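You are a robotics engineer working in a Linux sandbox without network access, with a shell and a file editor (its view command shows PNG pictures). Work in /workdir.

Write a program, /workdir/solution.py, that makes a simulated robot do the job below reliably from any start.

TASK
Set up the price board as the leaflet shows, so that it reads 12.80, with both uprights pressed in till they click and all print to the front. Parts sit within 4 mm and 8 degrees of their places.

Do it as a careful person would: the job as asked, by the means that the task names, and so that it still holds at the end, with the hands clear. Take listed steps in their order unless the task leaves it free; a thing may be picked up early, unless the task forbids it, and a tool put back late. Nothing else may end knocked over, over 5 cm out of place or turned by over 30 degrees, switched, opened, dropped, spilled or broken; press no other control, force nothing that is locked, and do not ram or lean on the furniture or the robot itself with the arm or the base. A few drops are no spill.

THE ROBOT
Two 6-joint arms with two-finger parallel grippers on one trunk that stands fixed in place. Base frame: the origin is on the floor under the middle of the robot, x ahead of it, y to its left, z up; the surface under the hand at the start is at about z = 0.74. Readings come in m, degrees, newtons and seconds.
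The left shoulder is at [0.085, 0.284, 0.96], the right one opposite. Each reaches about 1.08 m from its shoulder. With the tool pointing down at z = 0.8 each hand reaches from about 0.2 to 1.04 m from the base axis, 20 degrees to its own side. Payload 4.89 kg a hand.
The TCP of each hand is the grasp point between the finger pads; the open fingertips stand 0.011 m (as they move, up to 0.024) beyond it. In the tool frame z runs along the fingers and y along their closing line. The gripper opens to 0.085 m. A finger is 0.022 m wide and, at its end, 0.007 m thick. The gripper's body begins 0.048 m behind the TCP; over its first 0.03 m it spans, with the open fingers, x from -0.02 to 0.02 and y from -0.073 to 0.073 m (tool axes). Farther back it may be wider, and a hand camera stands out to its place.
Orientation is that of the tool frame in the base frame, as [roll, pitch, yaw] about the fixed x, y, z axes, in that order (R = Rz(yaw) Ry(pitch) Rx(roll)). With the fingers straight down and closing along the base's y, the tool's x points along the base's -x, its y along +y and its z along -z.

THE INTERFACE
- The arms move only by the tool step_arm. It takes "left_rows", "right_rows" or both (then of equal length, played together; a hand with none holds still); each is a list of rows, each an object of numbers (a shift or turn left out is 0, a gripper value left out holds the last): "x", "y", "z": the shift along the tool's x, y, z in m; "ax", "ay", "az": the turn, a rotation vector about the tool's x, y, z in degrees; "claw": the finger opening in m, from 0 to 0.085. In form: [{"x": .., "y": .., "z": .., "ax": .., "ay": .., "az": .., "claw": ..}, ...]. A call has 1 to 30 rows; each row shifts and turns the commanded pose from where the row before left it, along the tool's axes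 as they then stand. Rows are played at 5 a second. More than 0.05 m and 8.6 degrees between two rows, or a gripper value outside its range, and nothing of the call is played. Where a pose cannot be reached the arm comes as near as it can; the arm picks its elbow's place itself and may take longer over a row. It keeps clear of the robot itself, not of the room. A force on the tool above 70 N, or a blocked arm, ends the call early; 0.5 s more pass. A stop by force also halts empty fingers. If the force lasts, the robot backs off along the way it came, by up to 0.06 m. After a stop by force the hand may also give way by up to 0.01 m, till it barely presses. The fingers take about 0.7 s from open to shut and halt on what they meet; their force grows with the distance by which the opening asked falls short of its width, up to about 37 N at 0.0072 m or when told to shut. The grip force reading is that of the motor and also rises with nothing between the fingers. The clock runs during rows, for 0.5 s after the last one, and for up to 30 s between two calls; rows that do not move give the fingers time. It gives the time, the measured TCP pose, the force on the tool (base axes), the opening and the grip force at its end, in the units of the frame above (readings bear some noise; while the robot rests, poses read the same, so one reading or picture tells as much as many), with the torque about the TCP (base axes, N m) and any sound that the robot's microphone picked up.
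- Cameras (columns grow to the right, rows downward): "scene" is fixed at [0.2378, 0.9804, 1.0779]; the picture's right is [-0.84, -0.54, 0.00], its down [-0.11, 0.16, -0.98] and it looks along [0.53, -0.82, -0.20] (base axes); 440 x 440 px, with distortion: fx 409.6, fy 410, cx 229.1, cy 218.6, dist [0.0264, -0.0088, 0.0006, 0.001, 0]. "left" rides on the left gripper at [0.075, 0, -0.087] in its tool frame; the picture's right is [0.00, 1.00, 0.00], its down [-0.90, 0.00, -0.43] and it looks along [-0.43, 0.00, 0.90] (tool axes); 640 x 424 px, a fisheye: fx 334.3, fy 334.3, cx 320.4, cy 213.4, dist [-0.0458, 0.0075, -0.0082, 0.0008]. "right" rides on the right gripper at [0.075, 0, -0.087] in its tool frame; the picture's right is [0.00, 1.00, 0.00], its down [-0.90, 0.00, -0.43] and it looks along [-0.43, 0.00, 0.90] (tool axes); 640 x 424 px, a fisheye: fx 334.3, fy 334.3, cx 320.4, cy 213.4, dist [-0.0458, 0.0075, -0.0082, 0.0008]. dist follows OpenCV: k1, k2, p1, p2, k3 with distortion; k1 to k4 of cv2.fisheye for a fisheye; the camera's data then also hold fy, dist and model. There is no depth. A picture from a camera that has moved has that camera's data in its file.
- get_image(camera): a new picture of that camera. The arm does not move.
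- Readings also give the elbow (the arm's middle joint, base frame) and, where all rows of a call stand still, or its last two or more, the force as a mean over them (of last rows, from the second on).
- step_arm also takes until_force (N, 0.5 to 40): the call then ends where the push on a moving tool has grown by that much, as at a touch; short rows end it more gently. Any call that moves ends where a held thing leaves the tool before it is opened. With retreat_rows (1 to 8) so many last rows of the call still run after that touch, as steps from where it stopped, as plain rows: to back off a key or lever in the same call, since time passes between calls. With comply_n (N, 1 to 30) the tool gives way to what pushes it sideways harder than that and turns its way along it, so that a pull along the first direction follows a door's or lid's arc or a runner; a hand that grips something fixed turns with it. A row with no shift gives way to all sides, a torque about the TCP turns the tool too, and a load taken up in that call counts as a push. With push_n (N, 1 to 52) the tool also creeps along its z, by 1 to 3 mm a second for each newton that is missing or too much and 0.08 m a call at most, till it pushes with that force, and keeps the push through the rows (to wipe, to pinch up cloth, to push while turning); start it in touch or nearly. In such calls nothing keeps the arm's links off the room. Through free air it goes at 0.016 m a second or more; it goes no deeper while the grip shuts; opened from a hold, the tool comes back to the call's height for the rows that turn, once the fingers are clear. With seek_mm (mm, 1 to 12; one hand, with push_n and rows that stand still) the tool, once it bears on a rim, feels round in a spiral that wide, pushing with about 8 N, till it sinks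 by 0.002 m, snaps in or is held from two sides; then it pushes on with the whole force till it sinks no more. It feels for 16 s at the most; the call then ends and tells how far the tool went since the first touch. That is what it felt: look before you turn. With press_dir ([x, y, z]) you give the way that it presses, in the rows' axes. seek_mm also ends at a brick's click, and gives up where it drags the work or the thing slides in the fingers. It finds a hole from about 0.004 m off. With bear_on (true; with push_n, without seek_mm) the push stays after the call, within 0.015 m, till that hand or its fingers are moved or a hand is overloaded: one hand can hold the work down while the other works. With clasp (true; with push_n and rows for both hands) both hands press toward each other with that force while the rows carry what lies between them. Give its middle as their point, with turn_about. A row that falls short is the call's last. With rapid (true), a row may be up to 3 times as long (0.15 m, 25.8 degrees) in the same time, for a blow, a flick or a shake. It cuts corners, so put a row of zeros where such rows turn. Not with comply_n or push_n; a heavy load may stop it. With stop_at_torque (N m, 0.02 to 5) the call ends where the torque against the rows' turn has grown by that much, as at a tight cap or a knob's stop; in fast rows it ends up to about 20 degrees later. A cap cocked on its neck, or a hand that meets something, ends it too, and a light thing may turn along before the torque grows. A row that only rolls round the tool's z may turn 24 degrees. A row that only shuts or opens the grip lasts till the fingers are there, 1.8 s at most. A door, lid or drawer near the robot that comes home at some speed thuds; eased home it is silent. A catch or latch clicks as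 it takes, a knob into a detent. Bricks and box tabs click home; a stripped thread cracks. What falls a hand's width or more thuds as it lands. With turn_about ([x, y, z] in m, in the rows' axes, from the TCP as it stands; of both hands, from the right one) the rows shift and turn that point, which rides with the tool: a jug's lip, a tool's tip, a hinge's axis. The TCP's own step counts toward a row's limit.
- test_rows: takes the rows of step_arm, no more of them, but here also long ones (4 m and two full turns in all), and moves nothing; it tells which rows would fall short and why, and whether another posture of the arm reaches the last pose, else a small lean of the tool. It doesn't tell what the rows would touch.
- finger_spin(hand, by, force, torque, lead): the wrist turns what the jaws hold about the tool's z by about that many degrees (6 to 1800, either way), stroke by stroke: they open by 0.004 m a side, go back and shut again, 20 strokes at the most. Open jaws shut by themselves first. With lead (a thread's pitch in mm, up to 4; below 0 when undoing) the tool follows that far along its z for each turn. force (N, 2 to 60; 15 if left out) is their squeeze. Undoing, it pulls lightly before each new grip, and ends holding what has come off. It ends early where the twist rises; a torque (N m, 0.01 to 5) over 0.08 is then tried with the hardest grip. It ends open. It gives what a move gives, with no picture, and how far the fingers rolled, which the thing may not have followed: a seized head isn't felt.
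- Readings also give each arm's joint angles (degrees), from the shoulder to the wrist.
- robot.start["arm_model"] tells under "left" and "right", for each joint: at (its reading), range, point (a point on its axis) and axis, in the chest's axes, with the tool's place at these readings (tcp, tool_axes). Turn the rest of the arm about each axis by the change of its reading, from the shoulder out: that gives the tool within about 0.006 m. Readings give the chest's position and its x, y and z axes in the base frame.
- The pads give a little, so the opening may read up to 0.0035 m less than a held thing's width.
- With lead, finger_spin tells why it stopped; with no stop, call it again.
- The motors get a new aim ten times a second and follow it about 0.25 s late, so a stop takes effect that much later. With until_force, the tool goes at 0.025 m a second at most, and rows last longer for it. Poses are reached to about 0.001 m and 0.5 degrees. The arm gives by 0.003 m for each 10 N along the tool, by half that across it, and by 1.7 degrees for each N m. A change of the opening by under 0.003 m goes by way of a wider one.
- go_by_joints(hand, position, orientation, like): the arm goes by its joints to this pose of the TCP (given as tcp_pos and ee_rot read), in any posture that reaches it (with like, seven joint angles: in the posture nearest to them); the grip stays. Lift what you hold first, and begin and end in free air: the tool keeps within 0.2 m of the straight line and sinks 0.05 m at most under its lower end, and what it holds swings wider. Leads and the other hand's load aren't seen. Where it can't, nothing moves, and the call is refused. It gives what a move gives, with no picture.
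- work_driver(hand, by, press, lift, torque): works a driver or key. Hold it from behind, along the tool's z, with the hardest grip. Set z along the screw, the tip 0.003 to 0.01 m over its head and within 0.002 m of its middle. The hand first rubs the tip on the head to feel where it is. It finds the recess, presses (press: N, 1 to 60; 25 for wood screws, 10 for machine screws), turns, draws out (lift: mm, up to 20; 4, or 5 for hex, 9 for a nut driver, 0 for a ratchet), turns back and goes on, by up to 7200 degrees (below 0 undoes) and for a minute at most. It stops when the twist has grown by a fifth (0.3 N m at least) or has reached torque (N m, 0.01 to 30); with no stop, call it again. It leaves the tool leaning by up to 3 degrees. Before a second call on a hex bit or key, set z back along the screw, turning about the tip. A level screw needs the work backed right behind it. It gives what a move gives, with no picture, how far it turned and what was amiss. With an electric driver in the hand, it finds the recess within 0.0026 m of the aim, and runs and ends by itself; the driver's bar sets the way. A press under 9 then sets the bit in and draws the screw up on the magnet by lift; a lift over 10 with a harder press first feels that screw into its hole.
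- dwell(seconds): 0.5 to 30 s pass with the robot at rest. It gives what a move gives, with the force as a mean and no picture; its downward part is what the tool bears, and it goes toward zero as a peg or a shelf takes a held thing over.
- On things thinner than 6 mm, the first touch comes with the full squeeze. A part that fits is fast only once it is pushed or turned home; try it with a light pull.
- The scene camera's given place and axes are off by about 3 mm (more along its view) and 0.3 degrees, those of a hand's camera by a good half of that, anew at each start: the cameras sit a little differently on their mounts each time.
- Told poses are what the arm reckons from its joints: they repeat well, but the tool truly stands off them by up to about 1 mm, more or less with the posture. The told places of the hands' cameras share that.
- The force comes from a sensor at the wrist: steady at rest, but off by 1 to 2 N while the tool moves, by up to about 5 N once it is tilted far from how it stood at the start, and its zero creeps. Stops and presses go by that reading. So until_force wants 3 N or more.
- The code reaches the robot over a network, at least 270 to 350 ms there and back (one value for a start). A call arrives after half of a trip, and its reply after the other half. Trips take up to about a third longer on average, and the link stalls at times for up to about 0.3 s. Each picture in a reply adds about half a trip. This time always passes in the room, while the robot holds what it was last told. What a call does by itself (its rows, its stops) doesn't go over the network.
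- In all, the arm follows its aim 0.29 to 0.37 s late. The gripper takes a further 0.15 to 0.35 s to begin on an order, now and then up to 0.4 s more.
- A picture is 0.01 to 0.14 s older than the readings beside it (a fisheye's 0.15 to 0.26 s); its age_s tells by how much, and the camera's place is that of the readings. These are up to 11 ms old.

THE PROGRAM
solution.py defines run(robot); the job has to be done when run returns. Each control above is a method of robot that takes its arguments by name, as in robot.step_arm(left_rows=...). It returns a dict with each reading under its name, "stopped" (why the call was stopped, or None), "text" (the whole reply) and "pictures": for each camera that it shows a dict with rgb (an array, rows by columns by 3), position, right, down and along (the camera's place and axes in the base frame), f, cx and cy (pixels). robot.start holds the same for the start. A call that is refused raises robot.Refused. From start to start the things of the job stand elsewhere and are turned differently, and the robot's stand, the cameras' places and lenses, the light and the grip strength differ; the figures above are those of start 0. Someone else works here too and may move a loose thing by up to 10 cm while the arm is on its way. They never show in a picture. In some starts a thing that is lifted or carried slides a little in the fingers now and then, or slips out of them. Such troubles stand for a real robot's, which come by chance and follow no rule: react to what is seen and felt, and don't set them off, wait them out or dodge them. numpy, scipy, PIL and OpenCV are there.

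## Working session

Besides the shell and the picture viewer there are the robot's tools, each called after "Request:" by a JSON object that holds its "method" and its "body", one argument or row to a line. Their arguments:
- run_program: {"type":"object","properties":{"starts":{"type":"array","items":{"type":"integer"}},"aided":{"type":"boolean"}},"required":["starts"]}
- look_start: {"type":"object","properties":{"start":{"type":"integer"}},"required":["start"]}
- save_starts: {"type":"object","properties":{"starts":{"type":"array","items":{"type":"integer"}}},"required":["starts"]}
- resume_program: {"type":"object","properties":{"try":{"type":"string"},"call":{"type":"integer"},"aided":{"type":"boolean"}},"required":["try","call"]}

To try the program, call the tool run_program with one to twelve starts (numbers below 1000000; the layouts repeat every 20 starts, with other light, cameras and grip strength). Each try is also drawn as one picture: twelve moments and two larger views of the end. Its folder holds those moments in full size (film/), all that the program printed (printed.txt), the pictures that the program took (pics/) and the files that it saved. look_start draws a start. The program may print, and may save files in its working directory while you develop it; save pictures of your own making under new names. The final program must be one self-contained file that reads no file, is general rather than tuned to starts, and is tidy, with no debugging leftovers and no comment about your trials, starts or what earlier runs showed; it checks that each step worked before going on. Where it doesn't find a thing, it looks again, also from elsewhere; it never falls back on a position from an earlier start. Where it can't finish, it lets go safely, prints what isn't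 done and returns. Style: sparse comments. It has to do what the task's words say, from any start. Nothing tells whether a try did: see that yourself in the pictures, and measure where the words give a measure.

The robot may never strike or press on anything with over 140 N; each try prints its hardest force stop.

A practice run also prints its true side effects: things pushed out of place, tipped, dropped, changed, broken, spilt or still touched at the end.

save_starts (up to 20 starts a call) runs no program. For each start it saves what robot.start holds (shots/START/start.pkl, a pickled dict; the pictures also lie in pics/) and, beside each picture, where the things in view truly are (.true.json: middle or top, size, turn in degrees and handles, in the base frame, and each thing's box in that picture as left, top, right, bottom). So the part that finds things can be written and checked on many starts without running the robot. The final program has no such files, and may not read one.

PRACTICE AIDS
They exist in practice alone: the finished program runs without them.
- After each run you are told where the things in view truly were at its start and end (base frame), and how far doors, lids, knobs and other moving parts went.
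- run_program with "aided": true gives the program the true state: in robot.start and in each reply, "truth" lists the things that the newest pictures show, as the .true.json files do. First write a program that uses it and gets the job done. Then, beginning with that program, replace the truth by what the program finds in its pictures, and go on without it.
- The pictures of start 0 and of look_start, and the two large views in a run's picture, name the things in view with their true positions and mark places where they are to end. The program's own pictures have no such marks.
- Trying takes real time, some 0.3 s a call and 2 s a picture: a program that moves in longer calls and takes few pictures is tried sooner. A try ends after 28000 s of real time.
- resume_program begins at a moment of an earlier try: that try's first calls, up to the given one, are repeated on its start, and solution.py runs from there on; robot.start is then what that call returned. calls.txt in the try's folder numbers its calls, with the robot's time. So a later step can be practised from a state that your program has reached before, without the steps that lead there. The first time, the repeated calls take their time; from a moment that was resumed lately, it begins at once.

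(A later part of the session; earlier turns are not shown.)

```bash
cd /workdir && cat src/f_table.py src/g_base.py src/h_find.py
```

```text
# ---------------------------------------------------------------- the table and what stands on it

FACING = -90.0
ALL_YAWS, RACK_YAWS = np.arange(0, 360, 3.0), np.arange(FACING - 40, FACING + 41, 2.0)
ON_TABLE = (5, 5, 0.3, 0.05, 0.05, 2)
CAMERA_PLAY = (0.7, 0.15)
WRIST_RADIUS = 0.062
RAIL_HOME = (0, -108, 8)


class Thing:
    """Something whose pose is kept relative to what carries it: a rack, the base, a hand, or None."""

    def __init__(self, name, shape, carrier=None, offset=None):
        self.name, self.shape, self.carrier, self.offset = name, shape, carrier, offset
        self.lost = self.fallen = False
        self.marks = list(MARKS.get(shape, ()))
        self.sightings = None
        self.surveyed = None

    @property
    def pose(self):
        return self.offset if self.carrier is None else self.carrier.pose @ self.offset

    @pose.setter
    def pose(self, pose):
        self.offset = pose if self.carrier is None else inv(self.carrier.pose) @ pose

    def pass_to(self, carrier):
        pose, self.carrier = self.pose, carrier
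        self.pose = pose

    def credit(self, body, views):
        """How well a body that was fitted to these views stands for this part; 0 if it doesn't."""
        printed = self.shape not in MARKS and self.sightings is None
        scores = [likeness(mark, view, body.pose) for mark in self.marks * printed for view in views]
        shown = max((score for score in scores if score is not None), default=0.4)
        sure = body.match >= 0.42 and shown > 0.3 and body.seen >= (6 if shown > 0.6 else 15)
        return body.seen * body.match * (0.5 + shown) * sure


class Table:
    """Where things are, as last seen, and how to get about between them."""

    def __init__(self, rig):
        self.rig = rig
        self.z = 0.74
        self.edge = None
        self.doubts = []
        self.rng = np.random.default_rng(0)
        self.base, self.rail = Thing('base', BASE), Thing('top rail', RAIL)
        self.figure_rack, self.frame_rack = Thing('figure rack', FIGURE_RACK), Thing('frame rack', FRAME_RACK)
        self.tiles = [Thing('figure tile', TILE, self.figure_rack, at(*place, 10)) for place in RACK_PLACES[:6]]
        self.star = Thing('star', STAR, self.figure_rack, at(*RACK_PLACES[7], 10))
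        self.unit = Thing('unit tile', UNIT, self.figure_rack, at(*RACK_PLACES[8], 10))
        self.uprights = [Thing('upright', UPRIGHT, self.frame_rack, at(x, 107, 10)) for x in (-50, 50)]
        self.name_panel = Thing('name panel', NAME_PANEL, self.frame_rack, at(0, 30, 8))
        self.offer_panel = Thing('offer panel', OFFER_PANEL, self.frame_rack, at(0, -45, 8))
        self.things = [self.base, self.figure_rack, self.frame_rack, self.rail, self.star, self.unit, self.name_panel,
                       self.offer_panel] + self.tiles + self.uprights
        self.patterns = {self.base: (BASE_PATTERN, ALL_YAWS, 0.5), self.rail: (RAIL_PATTERN, ALL_YAWS[:60], 0.5),
                         self.frame_rack: (FRAME_RACK_PATTERN, RACK_YAWS, 0.4),
                         self.figure_rack: (FIGURE_RACK_PATTERN, RACK_YAWS, 0.3)}

    def on(self, carrier):
        return [t for t in self.things if t.carrier is carrier]

    def known(self):
        return [t for t in self.things
                if not t.lost and t.offset is not None and getattr(t.carrier, 'offset', True) is not None]

    def solids(self, but=()):
        return [(t.pose, t.shape) for t in self.known() if t not in but]

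    def middle(self):
        """The spot between the racks where the board is built."""
        y = (self.figure_rack.pose[1, 3] + self.frame_rack.pose[1, 3]) / 2
        return np.array([max(self.edge + 0.15, 0.66), y, self.z])

    def holds(self, points):
        """Which points are over the part of the table that the hands can work on."""
        return (points[..., 0] > self.edge - 0.01) & (points[..., 0] < 1.2) & (np.abs(points[..., 1] - self.middle()[1]) < 0.62)

    def survey(self):
        rig = self.rig
        views = [rig.look(hand, rig.robot.start['pictures'][hand.name]) for hand in rig.hands]
        for eye_x, aim_x, eye_y, aim_y in ((0.42, 0.76, 0.3, 0.25), (0.66, 1.05, 0.2, 0.12), (0.52, 0.7, 0.2, 0.0),
                                           (0.64, 1.0, 0.45, 0.5)):
            goals = {hand: rig.viewpoint(hand, (eye_x, hand.side * eye_y, 1.16), (aim_x, hand.side * aim_y, self.z))
                     for hand in rig.hands}
            rig.move({hand: [shift(z=max(1.04 - hand.aim[2, 3], 0)) @ hand.aim, goal] for hand, goal in goals.items()})
            views += [rig.look(hand) for hand in rig.hands]
            if len(views) >= 6 and all(self.find(t, views) for t in (self.base, self.frame_rack, self.figure_rack)):
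                self.edge = self.find_edge(views)
                if self.find(self.rail, views):
                    return
        raise Trouble('not every part was found')

    def find_edge(self, views):
        """The x of the table's front edge, between the racks."""
        racks = np.array([self.figure_rack.pose[:3, 3], self.frame_rack.pose[:3, 3]])
        sure = racks[:, 0].min() - 0.14
        xs, ys = np.arange(sure - 0.2, sure + 0.03, 0.002), racks[:, 1].mean() + np.linspace(-0.25, 0.25, 26)
        pale = colour_at(views, self.z, 'pale', np.stack(np.meshgrid(xs, ys, [self.z], indexing='ij'), -1)[:, :, 0])
        share = (pale > 0.5).mean(1)
        rise = share[8:] - share[:-8]
        if rise.max() < 0.3:
            return sure
        return min(sure, xs[4:-4][rise > 0.9 * rise.max()].max())

    def laden(self, thing):
        """A rack's shape with the parts that stand in it."""
        shape = Shape().add(thing.shape, (0, 0, 0))
        for part in self.on(thing) if thing is not self.base else ():
            shape.add(part.shape, part.offset[:3, 3] / MM)
        return shape

    def measure(self, views, bodies, camera_play=CAMERA_PLAY, rounds=3):
        """Fits the bodies of a {thing: body} dict; whatever else is known may hide them. Nothing is stored."""
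        racks = (self.figure_rack, self.frame_rack)
        rest = [(t.pose, t.shape) for t in self.known()
                if t not in bodies and not (t.carrier in racks and t.carrier in bodies)]
        views = [copy.copy(view) for view in views]
        for view in views:
            view.screens = view.screens + rest
        fit(views, list(bodies.values()), camera_play if len(views) > 1 else (0, 0), rounds)
        return views

    def floor(self, thing, pose):
        on_rack = thing is self.rail and np.all(np.abs(apply(inv(self.frame_rack.pose), pose[:3, 3])[:2]) < 0.14)
        return self.z + RAIL_HOME[2] * MM * on_rack

    def find(self, thing, views, near=None):
        """Searches the pictures for something that lies on the table."""
        pattern, yaws, least = self.patterns[thing]
        best, found = 0.0, None
        for score, pose in search(views, self.z, pattern, yaws, near, count=4 if thing is self.rail else 1):
            stray = thing is self.rail and (pose[0, 3] < self.edge
                                            or BASE.distance(apply(inv(self.base.pose), pose[:3, 3])) < 0.005)
            if score > least and not stray:
                pose[2, 3] = self.floor(thing, pose)
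                body = Body(self.laden(thing), pose, ON_TABLE, reach=10)
                self.measure(views, {thing: body})
                if body.match > 0.38 and score + body.match > best:
                    best, found = score + body.match, body.pose
        if found is not None:
            thing.pose = thing.surveyed = found
        return found is not None

    def confirm(self, thing, views):
        """Refines the pose of something that lies on the table, if it is still where it was."""
        body = Body(self.laden(thing), thing.pose, ON_TABLE, inv(thing.pose) @ shift(*apply(thing.pose, thing.shape.middle)))
        self.measure(views, {thing: body})
        if body.match > 0.55 and body.seen >= 15:
            thing.pose = thing.surveyed = body.pose
            return True
        return False

    def overlook(self, hand, point, bearings=(0,), height=0.36):
        """A picture of this point from above, or None if the hand can't get there."""
        for back, bearing in itertools.product((0.18, 0.3, 0.42), bearings):
            eye = point + turn(z=bearing)[:3, :3] @ (-back, 0, height)
            if self.visit(hand, self.rig.viewpoint(hand, eye, point, bearing)):
                return self.rig.look(hand)
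        return None

    def locate(self, thing, hand):
        """Looks for the thing round where it was last seen, then from other sides and farther off."""
        views = []
        for bearing, height in ((0, 0.36), (-35, 0.36), (35, 0.36), (0, 0.46)):
            views += filter(None, [self.overlook(hand, thing.pose[:3, 3], (bearing, 0), height)])
            if views and self.find(thing, views, thing.pose[:3, 3] if len(views) < 3 else None):
                return
        raise Trouble(f'the {thing.name} was not found again')

    def room(self, hand, pose, width=None, but=(), arms=True, sagging=False):
        """How far the gripper, its load and the wrist are from the table, the things and the other arm."""
        load, other = self.on(hand), self.rig.other(hand)
        moving = [(pose, gripper_shape(max(hand.width, hand.claw) if width is None else width))]
        moving += [(pose @ t.offset, t.shape) for t in load if t not in but]
        moving += [(shift(z=-sag(pose, T, shape)) @ T, shape) for T, shape in moving[1:] if sagging]
        solids = self.solids(but=load + list(but)) + self.doubts + [(self.figure_rack.pose, LEAFLET_ZONE)]
        solids += [(other.pose, gripper_shape(other.width))] * arms
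        points, wrist = np.vstack([apply(T, shape.skin) for T, shape in moving]), hand.wrist(pose)
        gaps = [points[:, 2].min() - self.z] + [gap(*a, *b) for a in moving for b in solids]
        from_wrist = [wrist[:, 2].min() - self.z] + [shape.distance(apply(inv(T), wrist)).min() for T, shape in solids]
        if arms:
            other_wrist = other.wrist(other.pose)
            from_wrist += [cdist(points, other_wrist).min(), cdist(wrist, other_wrist).min() - WRIST_RADIUS]
        return min(min(gaps), min(from_wrist) - WRIST_RADIUS)

    def passable(self, hand, poses, need, **options):
        """Whether the hand gets along these poses with this much room."""
        way = hand.reaches(poses[0]) and self.room(hand, poses[0], **options) >= need and hand.follow(poses, 0.03)
        return bool(way) and all(self.room(hand, T, **options) >= need for T in way)

    def route(self, hand, goal):
        """The lowest clear way to the goal: up, across and down, else a detour. None if there is none."""
        if not hand.reaches(goal) or self.room(hand, goal) < 0.001:
            return None
        tight = min(0.008, self.room(hand, hand.aim), self.room(hand, goal)) - 0.002
        low = min(hand.aim[2, 3], goal[2, 3])
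        heights = np.arange(low, max(low + 0.1, 1.26), 0.04)
        for ample, lean, height, flip in lattice((True, False), (0, 0.8), heights, (False, True)):
            first, last = (shift(*max(height - T[2, 3], 0) * np.array([-lean * (T[0, 3] > 0.85), 0, 1])) @ T
                           for T in (hand.aim, goal))
            across = [first] + [shift(*(first[:3, 3] + last[:3, 3]) / 2) @ DOWN] * flip + [last]
            legs = [hand.follow(poses, 0.035) for poses in ([hand.aim, first], across, [last, goal])]
            wide = 0.028 if ample else 0.012
            if all(legs) and all(self.room(hand, T, sagging=ample) >= wide for T in across + legs[1]) \
                    and all(self.room(hand, T) >= tight for T in legs[0] + legs[2]):
                return across + [goal]
        return self.detour(hand, goal)

    def detour(self, hand, goal):
        """Grows random clear ways from the hand and from the goal till two of them can be joined."""
        trees = [[([T], self.room(hand, T))] for T in (hand.aim, goal)]
        for lap in range(400):
            tree, others = trees[lap % 2], trees[1 - lap % 2]
            way, room = tree[-1 - min(int(self.rng.exponential(3)), len(tree) - 1)]
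            size = self.rng.choice((0.15, 0.4, 1))
            step = shift(*size * self.rng.normal((-0.02, 0, 0.04), 0.06)) @ way[-1]
            step = step @ twist(size * self.rng.normal((0, 0, -0.03, 0, 0, 0), (0, 0, 0.02, 0.25, 0.25, 0.6)))
            roomy = min(self.room(hand, step), 0.02) if hand.reaches(step) else -1
            if roomy < min(room, 0.015) or step[2, 3] > 1.3 or not self.passable(hand, [way[-1], step], min(room, 0.015) - 0.002):
                continue
            tree.append((way + [step], roomy))
            rest, room = min(others, key=lambda other: np.dot(apart(step, other[0][-1]), (1, 0.003)) - 10 * min(other[1], 0.02))
            if min(room, roomy) > 0.012 and self.passable(hand, [step, rest[-1]], 0.012):
                return ((rest + [step] + way[::-1]) if lap % 2 else (way + [step] + rest[::-1]))[1:]
        return None

    def drive(self, hand, way):
        """Tells whether the hand got to the end of the way. It backs off if it was stopped."""
        if not way:
            return False
        if self.rig.go(hand, *way) or apart(hand.pose, way[-1])[0] > 0.012:
            self.rig.go(hand, at(z=50) @ hand.aim)
            return False
        return True

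    def visit(self, hand, goal):
        """Takes the hand to the goal if it can get there; the other hand makes way if it is empty."""
        other = self.rig.other(hand)
        if not hand.reaches(goal) or self.room(hand, goal, arms=False) < 0.001:
            return False
        way = self.route(hand, goal)
        if not way and not other.holds and not self.parked(other) and self.drive(other, self.route(other, self.parking(other))):
            way = self.route(hand, goal)
        return self.drive(hand, way)

    def travel(self, hand, goal, claw=None):
        if claw is not None:
            hand.claw = claw
        if not self.visit(hand, goal):
            raise Trouble(f'no clear way for the {hand.name} hand')

    def arrange(self, goals):
        """Takes both hands, open, to these poses; the one whose way is clear goes first."""
        for hand in sorted(goals, key=lambda hand: self.route(hand, goals[hand]) is None):
            self.travel(hand, goals[hand], OPEN)

    def parking(self, hand):
        return shift(0.5, self.middle()[1] + 0.42 * hand.side, 1.1) @ DOWN

    def parked(self, hand):
        return apart(hand.aim, self.parking(hand))[0] < 0.02

    def park(self, hand):
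        if not self.parked(hand):
            self.travel(hand, self.parking(hand))


# ---------------------------------------------------------------- bringing the base to the front, facing the robot

BASE_HALF = (0.135, 0.065)


def floor_gap(places, obstacles):
    """For the base at each (x, y, yaw), its distance from the nearest of the (pose, half sizes) rectangles."""
    def outline(half):
        return np.array(frame_points(*half) + lattice(*zip(half, np.negative(half)))) @ [1, 1j]

    def distance(z, half):
        over = np.stack([np.abs(z.real), np.abs(z.imag)], -1) - half
        return (np.linalg.norm(np.maximum(over, 0), axis=-1) + np.minimum(over.max(-1), 0)).min(-1)

    places = np.asarray(places, float)
    middle, spin = places[..., :1] + 1j * places[..., 1:2], np.exp(1j * places[..., 2:] * DEG)
    least = np.full(places.shape[:-1], np.inf)
    for T, half in obstacles:
        other, other_spin = T[0, 3] + 1j * T[1, 3], np.exp(1j * yaw_of(T) * DEG)
        least = np.minimum(least, distance((middle + spin * outline(BASE_HALF) - other) / other_spin, half))
        least = np.minimum(least, distance((other + other_spin * outline(half) - middle) / spin, BASE_HALF))
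    return least


class BaseMover:
    """The base is too heavy to lift by one hand, so it is dragged, and turned with the open fingers astride its strip."""

    def __init__(self, table):
        self.table, self.rig, self.base = table, table.rig, table.base
        self.x = table.middle()[0]

    def obstacles(self, rail=True):
        t = self.table
        return [(t.figure_rack.pose, (0.11, 0.14)), (t.frame_rack.pose, (0.14, 0.145))] \
            + [(t.rail.pose, (0.128, 0.012))] * rail

    def places(self, xs, yaw):
        ys = np.arange(self.table.frame_rack.pose[1, 3], self.table.figure_rack.pose[1, 3], 0.01)
        return np.array(list(itertools.product(xs, ys, [yaw])))

    def stand(self):
        places = self.places([self.x], FACING)
        gaps = floor_gap(places, self.obstacles(rail=False))
        return places[gaps.argmax()], gaps.max()

    def in_place(self):
        (x, y, _), gap = self.stand()
        now = flat(self.base.pose)
        return abs(wrap(now[2] - FACING)) < 6 and -0.02 < now[0] - x < 0.025 and abs(now[1] - y) < 0.03 \
            and floor_gap(now, self.obstacles()) > min(gap - 0.01, 0.018)

    def plan(self, rail=True):
        """The next move's target (x, y, yaw), and the least clearance on the whole way to the stand."""
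        now, (stand, _), obstacles = flat(self.base.pose), self.stand(), self.obstacles(rail)

        def cost(gaps):
            return 20 * np.maximum(0.022 - gaps, 0) + 100 * np.maximum(0.008 - gaps, 0)

        def slide(A, B):
            A, B = np.broadcast_arrays(A, B)
            gaps = floor_gap(np.linspace(A, B, 9), obstacles)
            slack = np.maximum(0.022 - gaps[0], 0) * np.linspace(1, 0, 9).reshape((9,) + (1,) * (A.ndim - 1))
            return (gaps + slack).min(0), np.linalg.norm((B - A)[..., :2], axis=-1)

        goal, swing, least = np.r_[stand[:2], now[2]], wrap(FACING - now[2]), np.inf
        if abs(swing) >= 6:
            spots = np.vstack([now, self.places(np.arange(self.table.edge + 0.085, 0.8, 0.02), now[2])])
            spots = spots[spots[:, 0] < 0.8]
            swings = [s for s in (swing, swing - 360, swing + 360) if abs(s) < 210]
            gaps = np.array([floor_gap(np.linspace(spots, spots + (0, 0, s), 19), obstacles).min(0) for s in swings])
            ways = [np.linalg.norm(spots[:, :2] - p[:2], axis=1) for p in (now, stand)]
            costs = cost(gaps) + ways[0] + ways[1] + 0.12 * (ways[0] > 0) + 0.05 * (ways[1] > 0.015)
            k, i = np.unravel_index(costs.argmin(), costs.shape)
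            goal, least = spots[i], gaps[k, i]
            least = min(least, slide(np.r_[goal[:2], FACING], stand)[0])
            if ways[0][i] == 0:
                return now + (0, 0, swings[k]), least
        vias = np.vstack([goal, self.places(np.arange(self.x, max(now[0], self.x) + 0.03, 0.03), now[2])[::2]])
        (gap_1, way_1), (gap_2, way_2) = slide(now, vias), slide(vias, goal)
        gaps = np.minimum(gap_1, gap_2)
        i = np.argmin(cost(gaps) + way_1 + way_2 + 0.05 * (way_2 > 0) + 9 * (way_1 < 0.008))
        return vias[i], min(least, gaps[i])

    def rail_in_the_way(self):
        return self.plan()[1] < min(self.plan(rail=False)[1], 0.02) - 0.004 \
            or floor_gap(self.stand()[0], self.obstacles()) < min(self.stand()[1], 0.02) - 0.004

    def drag_grips(self, goal):
        """(cost, tool pose in the base's frame, width) of holds on the strip and on the sockets."""
        way = apply(inv(self.base.pose), np.r_[goal[:2], self.table.z])[:2]
        way /= np.linalg.norm(way)
        holds = [(x, STRIP_Y, 0, 0.018) for x in (0, -50, 50, -105, 105)]
        holds += [(x, SOCKET_Y, yaw, width) for x in (-SOCKET_X, SOCKET_X) for yaw, width in ((0, 0.03), (90, 0.036))]
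        for (x, y, yaw, width), flip, tilt in itertools.product(holds, (0, 180), (0, -15, 15, -30, 30, -42, 42)):
            tips = at(x, y, PLATE_TOP + 2.5 + 11 * abs(np.sin(tilt * DEG))) @ turn(z=yaw + flip) @ DOWN @ turn(y=tilt)
            lever = abs(x * way[1] - y * way[0])
            yield lever / 40 + (x * way[0] + y * way[1] < -60) + abs(tilt) / 40, tips @ shift(z=-tip_depth(width)), width + 0.024

    def fork_grips(self, goal):
        side = np.sign(goal[2] - yaw_of(self.base.pose))
        for flip in (0, 180):
            yield 0, at(0, STRIP_Y, 27.5) @ turn(z=flip - 90 - 33 * side) @ DOWN, OPEN

    def choose(self, grips, goal):
        """The best hand and grip that can take the base to the goal, with the tool's poses on the way."""
        now = flat(self.base.pose)
        count = 2 + int(max(np.linalg.norm(goal[:2] - now[:2]) / 0.02, abs(goal[2] - now[2]) / 5))
        path = [planar(*place, self.table.z) for place in np.linspace(now, goal, count)]
        options = [(cost + 0.2 * (self.base.pose @ grip)[0, 0] - hand.side * (self.base.pose @ grip)[1, 3], hand, grip, claw)
                   for (cost, grip, claw), hand in itertools.product(grips, self.rig.hands)]
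        for _, hand, grip, claw in sorted(options, key=lambda option: option[0]):
            poses = [shift(z=0.05) @ path[0] @ grip] + [T @ grip for T in path]
            way = hand.reaches(poses[0]) and hand.follow(poses + [shift(z=0.05) @ poses[-1]], 0.12)
            if way and all(self.table.room(hand, T, claw, but=[self.base], arms=False) > 0.002 for T in way[::2]):
                return hand, grip, claw, path
        return None

    def step(self):
        """One drag or turn."""
        table, rig, base = self.table, self.rig, self.base
        now, goal = flat(base.pose), self.plan()[0]
        turning = abs(goal[2] - now[2]) > 1
        for share in (1, 0.6, 0.3):
            part = now + (goal - now) * share + (0, 0, np.sign(goal[2] - now[2]) * 8 * turning)
            choice = self.choose(list((self.fork_grips if turning else self.drag_grips)(part)), part)
            if choice:
                break
        else:
            raise Trouble('the base is out of reach')
        hand, grip, claw, path = choice
        table.park(rig.other(hand))
        planned = base.pose
        table.travel(hand, shift(z=0.05) @ planned @ grip, claw)
        if not table.confirm(base, [rig.look(hand)]):
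            table.locate(base, hand)
        off, twisted = apart(planned, base.pose)
        if off > 0.008 or twisted > 3 or apart(hand.aim, shift(z=0.05) @ planned @ grip)[0] > 0.01:
            return
        path = [T @ inv(planned) @ base.pose for T in path]
        rig.go(hand, shift(z=0.03) @ base.pose @ grip)
        if not rig.go(hand, base.pose @ grip, until_force=6):
            if not turning:
                rig.grip(hand, 0.0)
            rig.play({hand: [T @ grip for T in path[1:] + path[-1:] * 2]})
            if turning:
                rig.go(hand, hand.aim @ turn(z=5 * np.sign(goal[2] - now[2])))
            else:
                rig.grip(hand, claw)
            base.pose = planar(*flat(hand.pose @ inv(grip)), table.z) @ turn(z=-2 * np.sign(goal[2] - now[2]) * turning)
        rig.go(hand, shift(z=0.05) @ hand.aim)
        if not table.confirm(base, [rig.look(hand)]):
            table.locate(base, hand)


# ---------------------------------------------------------------- finding a part that has fallen

class Finder:
    """Takes pictures of the table before a part is lifted, and finds the part by what has changed in them."""

    def __init__(self, table):
        self.table, self.rig = table, table.rig
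        self.before, self.vacated = [], None

    def tour(self):
        views, middle = [], self.table.middle()
        for eye, aim, yaw in (((0.1, 0.38), (0.1, 0.1), -90), ((-0.22, 0.18), (0.08, 0.14), 0)):
            self.table.arrange({hand: self.rig.viewpoint(hand, middle + (eye[0], eye[1] * hand.side, 0.44),
                                                         middle + (aim[0], aim[1] * hand.side, 0), yaw * hand.side)
                                for hand in self.rig.hands})
            views += [self.rig.look(hand) for hand in self.rig.hands]
        return views

    def remember(self, part):
        table = self.table
        self.before = self.tour()
        for thing in (table.base, table.figure_rack, table.frame_rack, table.rail):
            if thing.carrier is None and not thing.fallen and not table.confirm(thing, self.before):
                if not table.find(thing, self.before):
                    table.locate(thing, self.rig.left if thing is table.figure_rack else self.rig.right)
        self.vacated = part.pose, part.shape

    def close_views(self, pose, shape):
        """Three pictures of the shape at this pose, from near and from different sides."""
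        table, views, sides = self.table, [], []
        target, points = apply(pose, shape.middle), apply(pose, shape.skin[::len(shape.skin) // 30]) + 0.004 * UP
        hands = sorted(self.rig.hands, key=lambda hand: hand.side * (table.middle()[1] - target[1]))
        for least, distance, hand, rise, bearing in lattice((0.7, 0.35), (0.22, 0.3, 0.37), hands, (55, 75),
                                                            (0, -80, 80, -40, 40, -125, 125)):
            bearing *= hand.side
            side = turn(y=rise, z=bearing)[:3, 0]
            eye = target - distance * side
            hidden = np.any([solid.hides(apply(inv(T), eye), apply(inv(T), points)) for T, solid in table.solids()], axis=0)
            if hidden.mean() > 1 - least or any(side @ other > 0.93 for other in sides):
                continue
            goals = [self.rig.viewpoint(hand, eye, target, yaw) for yaw in (np.clip(bearing, -90, 90), 0)]
            if any(table.room(hand, goal, arms=False) > 0.012 and table.visit(hand, goal) for goal in goals):
                views.append(self.rig.look(hand))
                sides.append(side)
                if len(views) == 3:
                    break
        return views

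    def rough_poses(self, part, views, likely):
        """The region score, and the poses that suit it best."""
        table, shape = self.table, part.shape
        probes = [Probe(view, table.solids()) for view in views]
        changes = [change_map(probe, before, table.z, self.vacated) for probe, before in zip(probes, self.before)]
        region, above = region_scorer(probes, changes, shape), support_scorer([], shape, table.z)
        starts = np.vstack([fallen_poses(probes, changes, shape, table.z, table.holds), likely])
        return region, climb(lambda poses: region(poses) + 0.002 * above(poses), starts, (8, 8, 8, 8, 8, 8), shape.middle, 60)[1]

    def pin_down(self, part, views, region, poses):
        """The body that best suits the near pictures, starting from these poses."""
        table, shape = self.table, part.shape
        near = [solid for solid in table.solids() if gap(poses[0], shape, *solid) < FAR]
        edges, support = edge_scorer([Probe(view, table.solids()) for view in views], shape), support_scorer(near, shape, table.z)
        starts = np.vstack([poses, scatter(np.repeat(poses, 1500 // len(poses), axis=0), 4, shape.middle, np.random.default_rng(0))])
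        poses = climb(lambda P: edges(P) + 10 * region(P) + 1.5 * support(P), starts, 2.5, shape.middle, 30, 12)[1]
        body = Body(shape, poses[0], (2, 2, 2, 2, 2, 2), shift(*shape.middle), reach=4)
        return body, table.measure(views, {part: body})

    def seek(self, part, likely=()):
        """Finds the part. Near where it stood, or near one of the likely poses, it is taken to be turned as there."""
        table, shape = self.table, part.shape
        likely = [self.vacated[0], *likely]
        table.doubts = [(pose, shape) for pose in likely]
        views = self.tour()
        region, poses = self.rough_poses(part, views, likely)
        spots, groups = carry(poses, shape.middle[None])[:, 0], []
        while len(poses):
            near = np.linalg.norm(spots - spots[0], axis=1) < 0.05
            groups += [poses[near]] * int(table.holds(spots[0]))
            poses, spots = poses[~near], spots[~near]
        back = Body(shape, likely[0], (1,) * 6, reach=3)
        table.measure(views, {part: back})
        groups.insert(0 if back.match > 0.6 else 2, likely[0][None])
        groups[3:3] = [pose[None] for pose in likely[1:2]]
        for group in groups[:6]:
            table.doubts = [(pose, shape) for pose in likely + [group[0]]]
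            views = self.close_views(group[0], shape)
            if len(views) > 1:
                body, views = self.pin_down(part, views, region, group)
                if body.match > 0.6 and body.seen > 20:
                    break
        else:
            raise Trouble(f'the {part.name} fell and was not found again')
        part.pose, part.lost, part.fallen, table.doubts = body.pose, False, True, []
        part.sightings = [(view, body.pose) for view in views]
        for pose, way in lattice(likely, turnings(shape)):
            if np.all(np.less(apart(body.pose @ way, pose), (0.035, 12))):
                part.pose, part.sightings = body.pose @ way, None
```

```bash
cd /workdir && cat src/i_hold.py
```

```text
# ---------------------------------------------------------------- taking parts up and passing them between the hands

STANDOFF = 65
HANDOVER_COST = 4


@dataclasses.dataclass
class Grip:
    """The tool's pose in a part's frame. `feels`: the fingertips end at the far face and feel for what is under it."""
    pose: np.ndarray
    width: float
    cost: float
    feels: bool


@functools.lru_cache(None)
def grips(shape):
    """All the ways to pinch one of the shape's boxes."""
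    found, axes = [], np.eye(3)
    pad = np.array(lattice(np.linspace(-10, 10, 11), np.linspace(-35, -1, 18))) * MM
    for box, (a, u, v), side, tilt in lattice(shape.boxes, itertools.permutations(range(3)), (1, -1), (0, -15, 15, -30, 30, -48, 48)):
        size, middle = box[1] - box[0], box.mean(0)
        if size[a] > 0.076:
            continue
        along = side * axes[v] * np.cos(tilt * DEG) + axes[u] * np.sin(tilt * DEG)
        frame = np.c_[np.cross(axes[a], along), axes[a], along]
        points, corner = pad @ frame[:, ::2].T, 0.011 * abs(np.sin(tilt * DEG))
        depths = {0.031 + corner / 2, 0.024, 0.018, 0.011, min(size[v] - 0.5 * MM, 0.018)}
        for depth, offset in lattice(sorted(depths), np.array((0, -12, 12, -24, 24, -45, 45, -80, 80)) * MM):
            tip = side * axes[v] * (depth - corner - size[v] / 2)
            inside = np.abs(tip + points)[:, v] < size[v] / 2
            if abs(offset) > max(size[u] / 2 - 0.006, 0) or not inside.any():
                continue
            tip[u] = offset - points[inside, u].mean()
            touch = np.all(np.abs(tip + points) <= size / 2, axis=1)
            pose = shift(*middle + tip - along * tip_depth(size[a]))
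            pose[:3, :3] = frame
            if touch.any() and points[touch].dot(along).max() > -0.02 \
                    and gripper_shape(size[a] + 0.006).nearest(apply(inv(pose), shape.skin)) > 0.002:
                lever = np.linalg.norm(middle + tip + points[touch].mean(0) - shape.middle)
                cost = size[a] / 0.03 + lever / 0.025 + (lever / 0.07) ** 2 + 3 * (1 - np.sqrt(touch.mean())) + abs(tilt) / 90
                found += [Grip(pose @ turn(z=flip), size[a], cost, abs(depth - size[v]) < 0.002) for flip in (0, 180)]
    return found


def strain(hand, tools):
    """How awkward these poses of the tool are for this arm: least when it points down, its camera outward or back."""
    x, z = tools[..., :3, 0], tools[..., :3, 2]
    return 3 * (1 + z[..., 2]) + 2 * np.maximum(hand.side * z[..., 1], 0) + 2 * np.maximum(-z[..., 0], 0) \
        + 0.8 * np.abs(z[..., 1]) + 0.3 * (1 + x[..., 0]) ** 2 - 0.1 * hand.side * x[..., 1]


def compatible(first, second):
    """Whether two hands can hold a part with these grips, and come and go."""
    shapes = [gripper_shape(min(grip.width + 0.014, OPEN)) for grip in (first, second)]
    return all(gap(first.pose @ at(z=-a), shapes[0], second.pose @ at(z=-b), shapes[1]) > 0.003
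               for a, b in ((0, 0), (0, 20), (20, 0), (0, 45), (45, 0)))


class Handler:
    def __init__(self, table, finder):
        self.table, self.rig, self.finder = table, table.rig, finder

    def holder(self, part):
        return part.carrier if part.carrier in self.rig.hands else None

    def hold_on(self, part):
        return Grip(inv(part.offset), part.carrier.holds, 0, False)

    def lose(self, part):
        """After a slip: the part's place is unknown, and the hands go up."""
        part.pass_to(None)
        part.lost = True
        for hand in self.rig.hands:
            hand.holds = 0.0
        self.rig.move({hand: [at(z=50) @ hand.aim] for hand in self.rig.hands})

    def opening(self, hand, part, grip):
        """The finger opening with which the hand can get to this grip and lift the part; None if it can't."""
        tool = part.pose @ grip.pose @ at(z=-1.5 * grip.feels)
        path = [tool, tool @ at(z=-STANDOFF), tool, at(z=45) @ tool]
        for width in np.minimum(grip.width + np.array((0.022, 0.012, 0.007)), OPEN):
            if self.table.passable(hand, path, 0.0015, width=width, but=[part], arms=False):
                return width
        return None

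    def likely_grips(self, part, pose):
        """The (hand, grip) pairs that are in reach and seem free if the part lies at this pose."""
        table, options = self.table, np.array(grips(part.shape))
        tools = pose @ np.array([grip.pose for grip in options])
        reached = np.array([hand.reaches(tools) & (tools[:, 2, 2] < -0.3) for hand in self.rig.hands])
        solids = [solid for solid in table.solids(but=[part]) if gap(pose, part.shape, *solid) < FAR]
        for width in {grip.width for grip in options}:
            some = reached.any(0) & [grip.width == width for grip in options]
            corners = np.vstack([lattice(*box.T) for box in gripper_shape(min(width + 0.007, OPEN)).boxes])
            points = carry(tools[some] @ at(z=-1.5), corners)
            rooms = [points[..., 2] - table.z] + [shape.distance(apply(inv(T), points)) for T, shape in solids]
            reached[:, some] &= np.min(rooms, axis=(0, 2)) > 0.001
        return [(hand, grip) for hand, good in zip(self.rig.hands, reached) for grip in options[good]]

    def choices(self, part, merit):
        """(hand, grip, opening) to take the part with, the best first; `merit(hand, grip)` gives (cost, check) for its use."""
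        options = []
        for hand, grip in self.likely_grips(part, part.pose):
            tool = part.pose @ grip.pose
            cost = grip.cost + strain(hand, tool) + 4 * max(hand.side * (self.table.middle()[1] - tool[1, 3]), 0)
            extra, check = merit(hand, grip)
            options.append((cost + HANDOVER_COST, hand, grip, None))
            if extra < HANDOVER_COST:
                options.append((cost + extra, hand, grip, check))
        for _, hand, grip, check in sorted(options, key=lambda option: option[0]):
            opening = self.opening(hand, part, grip)
            if opening and (check is None or check()):
                yield hand, grip, opening

    def slides(self, part):
        """Clear shifts of a lying part, those first after which it is best to get at."""
        table, shape, options = self.table, part.shape, []
        solids, middle = table.solids(but=[part]), apply(part.pose, shape.middle)
        for bearing, length in lattice(range(0, 360, 20), np.arange(0.015, 0.17, 0.015)):
            move = length * turn(z=bearing)[:3, 0]
            if length < 0.02 or clear:
                pose = shift(*move) @ part.pose
                clear = table.holds(middle + move - (0.06, 0, 0)) and all(gap(at(z=1.5) @ pose, shape, *s) > 0 for s in solids)
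                if clear and round(length / 0.015) in (1, 2, 4, 7, 11):
                    options.append((np.log(1 + min(len(self.likely_grips(part, pose)), 40)) - 8 * length, move))
        return [move for _, move in sorted(options, key=lambda option: -option[0] + 0.3 * table.rng.random())]

    def nudge(self, part):
        """Slides a part that can't be gripped where it lies, with the shut fingertips pressed on its top."""
        table, rig, shape = self.table, self.rig, part.shape
        column = apply(part.pose, shape.middle) + np.outer(np.arange(0, 0.05, MM), UP)
        top = column[np.argmax(shape.distance(apply(inv(part.pose), column)) > 0)]
        hands = sorted(rig.hands, key=lambda hand: hand.side * (table.middle()[1] - top[1]))
        tips = np.array(lattice((-0.011, 0.011), (-0.007, 0.007), [tip_depth(0)]))
        for move, lean, hand, bearing, roll in lattice(self.slides(part)[:8], (0, 20, 35, 48), hands, (0, -40, 40), (0, 180, 90, -90)):
            tool = turn(y=-lean, z=bearing) @ DOWN @ turn(z=roll)
            corners = apply(tool, tips)
            tool = shift(*top - corners[corners[:, 2] < corners[:, 2].min() + MM].mean(0)) @ tool
            path = [at(z=3) @ tool, at(z=35) @ tool, at(z=3) @ tool, shift(*move) @ at(z=3) @ tool, shift(*move) @ at(z=35) @ tool]
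            if table.passable(hand, path, 0.0015, width=0.0, but=[part], arms=False):
                hand.claw = 0.0
                if table.visit(hand, path[1]):
                    break
        else:
            raise Trouble(f'the {part.name} lies where it cannot be gripped')
        if rig.go(hand, at(z=-8) @ tool, step=0.004, until_force=6):
            rig.go(hand, shift(*move) @ hand.aim, step=0.006)
        rig.go(hand, at(z=35) @ hand.aim)
        part.pass_to(None)
        part.lost = True

    def close_on(self, hand, part, grip):
        """From the standoff: goes in and grips. Backs off again and tells False if that fails."""
        rig, opening = self.rig, hand.claw
        tool = part.pose @ grip.pose
        rig.go(hand, tool @ at(z=5 - STANDOFF) @ hand.lag(), settle=1)
        growth = (tip_depth(grip.width) - tip_depth(opening)) / MM
        goal = tool @ at(z=(growth + 4) * grip.feels)
        touched = rig.go(hand, goal @ hand.lag(), step=0.005, until_force=7)
        if not touched or (inv(tool) @ hand.pose)[2, 3] > -0.004:
            if grip.feels or touched:
                rig.go(hand, hand.aim @ at(z=-growth - 0.2), settle=1)
            rig.grip(hand, 0.0)
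            if abs(hand.width - grip.width) < max(0.0025, 0.1 * grip.width) and hand.width > 0.0015:
                return True
            rig.grip(hand, opening)
        rig.go(hand, hand.aim @ at(z=-STANDOFF), step=0.02)
        return False

    def take(self, part, merit, prepare=None):
        """One try at taking the part from where it stands or lies."""
        table, rig = self.table, self.rig
        planned, source = part.pose, part.carrier or part
        for hand, grip, opening in itertools.islice(self.choices(part, merit), 6):
            if part.fallen or not (prepare and prepare(hand, grip)):
                table.park(rig.other(hand))
            hand.claw = opening
            if table.visit(hand, planned @ grip.pose @ at(z=-STANDOFF)):
                break
        else:
            return self.nudge(part)
        if not table.confirm(source, [rig.look(hand)]) and not part.fallen:
            table.locate(source, hand)
        if apart(planned, part.pose)[0] > 0.008:
            return
        if apart(hand.aim, part.pose @ grip.pose)[0] > 0.08:
            table.travel(hand, part.pose @ grip.pose @ at(z=-STANDOFF), opening)
        if self.close_on(hand, part, grip):
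            part.carrier, part.offset, hand.holds = hand, inv(grip.pose), hand.width
            for _ in range(4):
                if rig.go(hand, at(z=42) @ hand.aim, step=0.012) or table.room(hand, hand.aim, arms=False) > 0.004:
                    break
        else:
            part.pass_to(None)
            part.lost = True

    def release(self, part, carrier):
        hand = part.carrier
        part.pass_to(carrier)
        claw, hand.holds = min(hand.holds + 0.014, OPEN), 0.0
        self.rig.grip(hand, claw)
        self.rig.go(hand, hand.aim @ at(z=-STANDOFF), step=0.015)

    def lay(self, part, pose):
        """Lowers the held part at this pose till it touches, and lets go."""
        hand = part.carrier
        self.table.travel(hand, at(z=50) @ pose @ inv(part.offset))
        self.rig.go(hand, at(z=-60) @ hand.aim, step=0.005, until_force=6)
        self.release(part, None)

    def measure_part(self, part, views, poses=(), others=(), trust=1.1):
        """Fits the part from these poses, or as held and perhaps slid, with the other things' bodies.
        Stores the poses and gives the views if it was made out."""
        play, pivot, results = (2,) * 6, np.eye(4), []
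        if self.holder(part):
            play, pivot = (3, 1, 3, 0.7, 3, 0.7), inv(part.offset)
            probes = [Probe(view, self.table.solids(but=[part])) for view in views]
            poses = [part.pose, slide_search(probes, part.shape, part.pose, pivot)]
        for pose in poses:
            bodies = {thing: copy.copy(body) for thing, body in dict(others).items()}
            bodies[part] = Body(part.shape, pose, play, pivot, reach=6)
            fitted = self.table.measure(views, bodies)
            results.append((part.credit(bodies[part], fitted) * (1 if results else trust), bodies, fitted))
        credit, bodies, fitted = max(results, key=lambda result: result[0])
        if not credit or any(body.match < 0.42 for body in bodies.values()):
            return None
        for thing, body in bodies.items():
            thing.pose = body.pose
        return fitted

    def meet(self, part, visits):
        """Holds the part out and brings the other hand near it. A visit is (cost, pose in the part's frame, opening).
        Returns the index of the one that was made."""
        table, rig, giver = self.table, self.rig, part.carrier
        taker, held = rig.other(giver), inv(part.offset)
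        costs, poses, openings = map(np.array, zip(*visits))
        index = table.rng.integers(len(visits), size=100000)
        spots = table.rng.uniform((-0.1, -0.25, 0.12), (0.22, 0.25, 0.45), (len(index), 3))
        places = random_turns(len(index), table.rng)
        places[:, :3, 3] = table.middle() + spots
        places = places @ shift(*-part.shape.middle)
        gives, takes = places @ held, places @ poses[index]
        costs = costs[index] + strain(giver, gives) + strain(taker, takes) + np.abs(spots - (0.14, 0, 0)) @ (4, 3, 6)
        order = np.argsort(np.where(giver.reaches(gives) & taker.reaches(takes), costs, np.inf))
        table.park(taker)
        for k in order[:600]:
            if table.passable(giver, [gives[k], gives[k] @ at(z=-STANDOFF)], 0.03):
                with giver.supposing(gives[k]):
                    path, taker.claw = [takes[k], takes[k] @ at(z=-STANDOFF)], openings[index[k]]
                    way = table.passable(taker, path, 0.002, width=taker.claw, but=[part]) and table.route(taker, path[1])
                if way and table.drive(giver, table.route(giver, gives[k])) and table.drive(taker, way):
                    return index[k]
                table.park(taker)
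        raise Trouble(f'the hands cannot meet with the {part.name}')

    def sight_held(self, part):
        """Measures the part that is held out, with both cameras."""
        views = self.measure_part(part, [self.rig.look(hand) for hand in self.rig.hands])
        if views and part.sightings is not None:
            part.sightings += [(view, part.pose) for view in views]

    def recognise(self, part):
        """Settles which way a part is turned if its sightings tell. Else gives the turnings to be looked at."""
        if part.sightings is None:
            return []
        ways = turnings(part.shape)
        scores = [[likeness(mark, view, pose @ way) for mark in part.marks for view, pose in part.sightings] for way in ways]
        best = np.array([max((s for s in row if s is not None), default=-1) for row in scores])
        if best.max() > max(0.62 - 0.01 * len(part.sightings), np.sort(best)[-2] + 0.15):
            part.offset, part.sightings = part.offset @ ways[best.argmax()], None
            return []
        return [way for way, score in zip(ways, best) if score < 0] or [ways[best.argmax()]]

    def inspect(self, part):
        """Shows the held part to the other hand's camera till it is known which way it is turned."""
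        table, viewer, held = self.table, self.rig.other(part.carrier), self.hold_on(part)
        for lap in range(5):
            ways = self.recognise(part)
            if not ways:
                return
            visits = []
            for way, mark, lean, bearing in lattice(ways, part.marks, (20, 45), np.arange(0, 360, 45) + 20 * lap):
                points, normal = apply(way, mark.points[::7]), way[:3, :3] @ mark.normal
                frame = shift(*points.mean(0)) @ twist(np.r_[0, 0, 0, Rotation.align_vectors([-normal], [UP])[0].as_rotvec()])
                camera = frame @ turn(z=bearing) @ turn(x=lean) @ shift(z=-0.15)
                hidden = gripper_shape(held.width).hides(apply(inv(held.pose), camera[:3, 3]), apply(inv(held.pose), points))
                if hidden.mean() < 0.35:
                    visits += [(lean / 30 + 4 * hidden.mean() + 2 * table.rng.random() * bool(lap),
                                camera @ turn(z=roll) @ inv(viewer.mount), OPEN) for roll in (0, 90, 180, 270)]
            self.meet(part, visits)
            self.sight_held(part)
        if self.recognise(part):
            raise Trouble(f'it cannot be seen which way the {part.name} is turned')

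    def hand_over(self, part, merit):
        """Passes the part to the other hand: into a grip that serves, else into one from which that can be had."""
        rig, giver, held = self.rig, part.carrier, self.hold_on(part)
        taker = rig.other(giver)

        def serving(hand):
            options = sorted(((*merit(hand, grip), grip) for grip in grips(part.shape)), key=lambda o: o[0] + o[2].cost)
            return ((cost + grip.cost, grip) for cost, check, grip in options if cost < HANDOVER_COST and check())

        offers = list(itertools.islice(((cost, grip) for cost, grip in serving(taker) if compatible(held, grip)), 16))
        if not offers:
            goals = [grip for _, grip in itertools.islice(serving(giver), 8)]
            offers = ((grip.cost, grip) for grip in sorted(grips(part.shape), key=lambda grip: grip.cost)
                      if compatible(held, grip) and any(compatible(grip, goal) for goal in goals))
            offers = list(itertools.islice(offers, 30))
        grip = offers[self.meet(part, [(cost, grip.pose, min(grip.width + 0.016, OPEN)) for cost, grip in offers])][1]
        planned = part.pose
        self.sight_held(part)
        if apart(planned, part.pose)[0] > 0.003 and not compatible(self.hold_on(part), grip):
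            return
        if self.close_on(taker, part, grip):
            claw, giver.holds = min(giver.holds + 0.012, OPEN), 0.0
            part.carrier, part.offset, taker.holds = taker, inv(grip.pose), taker.width
            rig.grip(giver, claw)
            rig.go(giver, giver.aim @ at(z=-STANDOFF), step=0.015)
```

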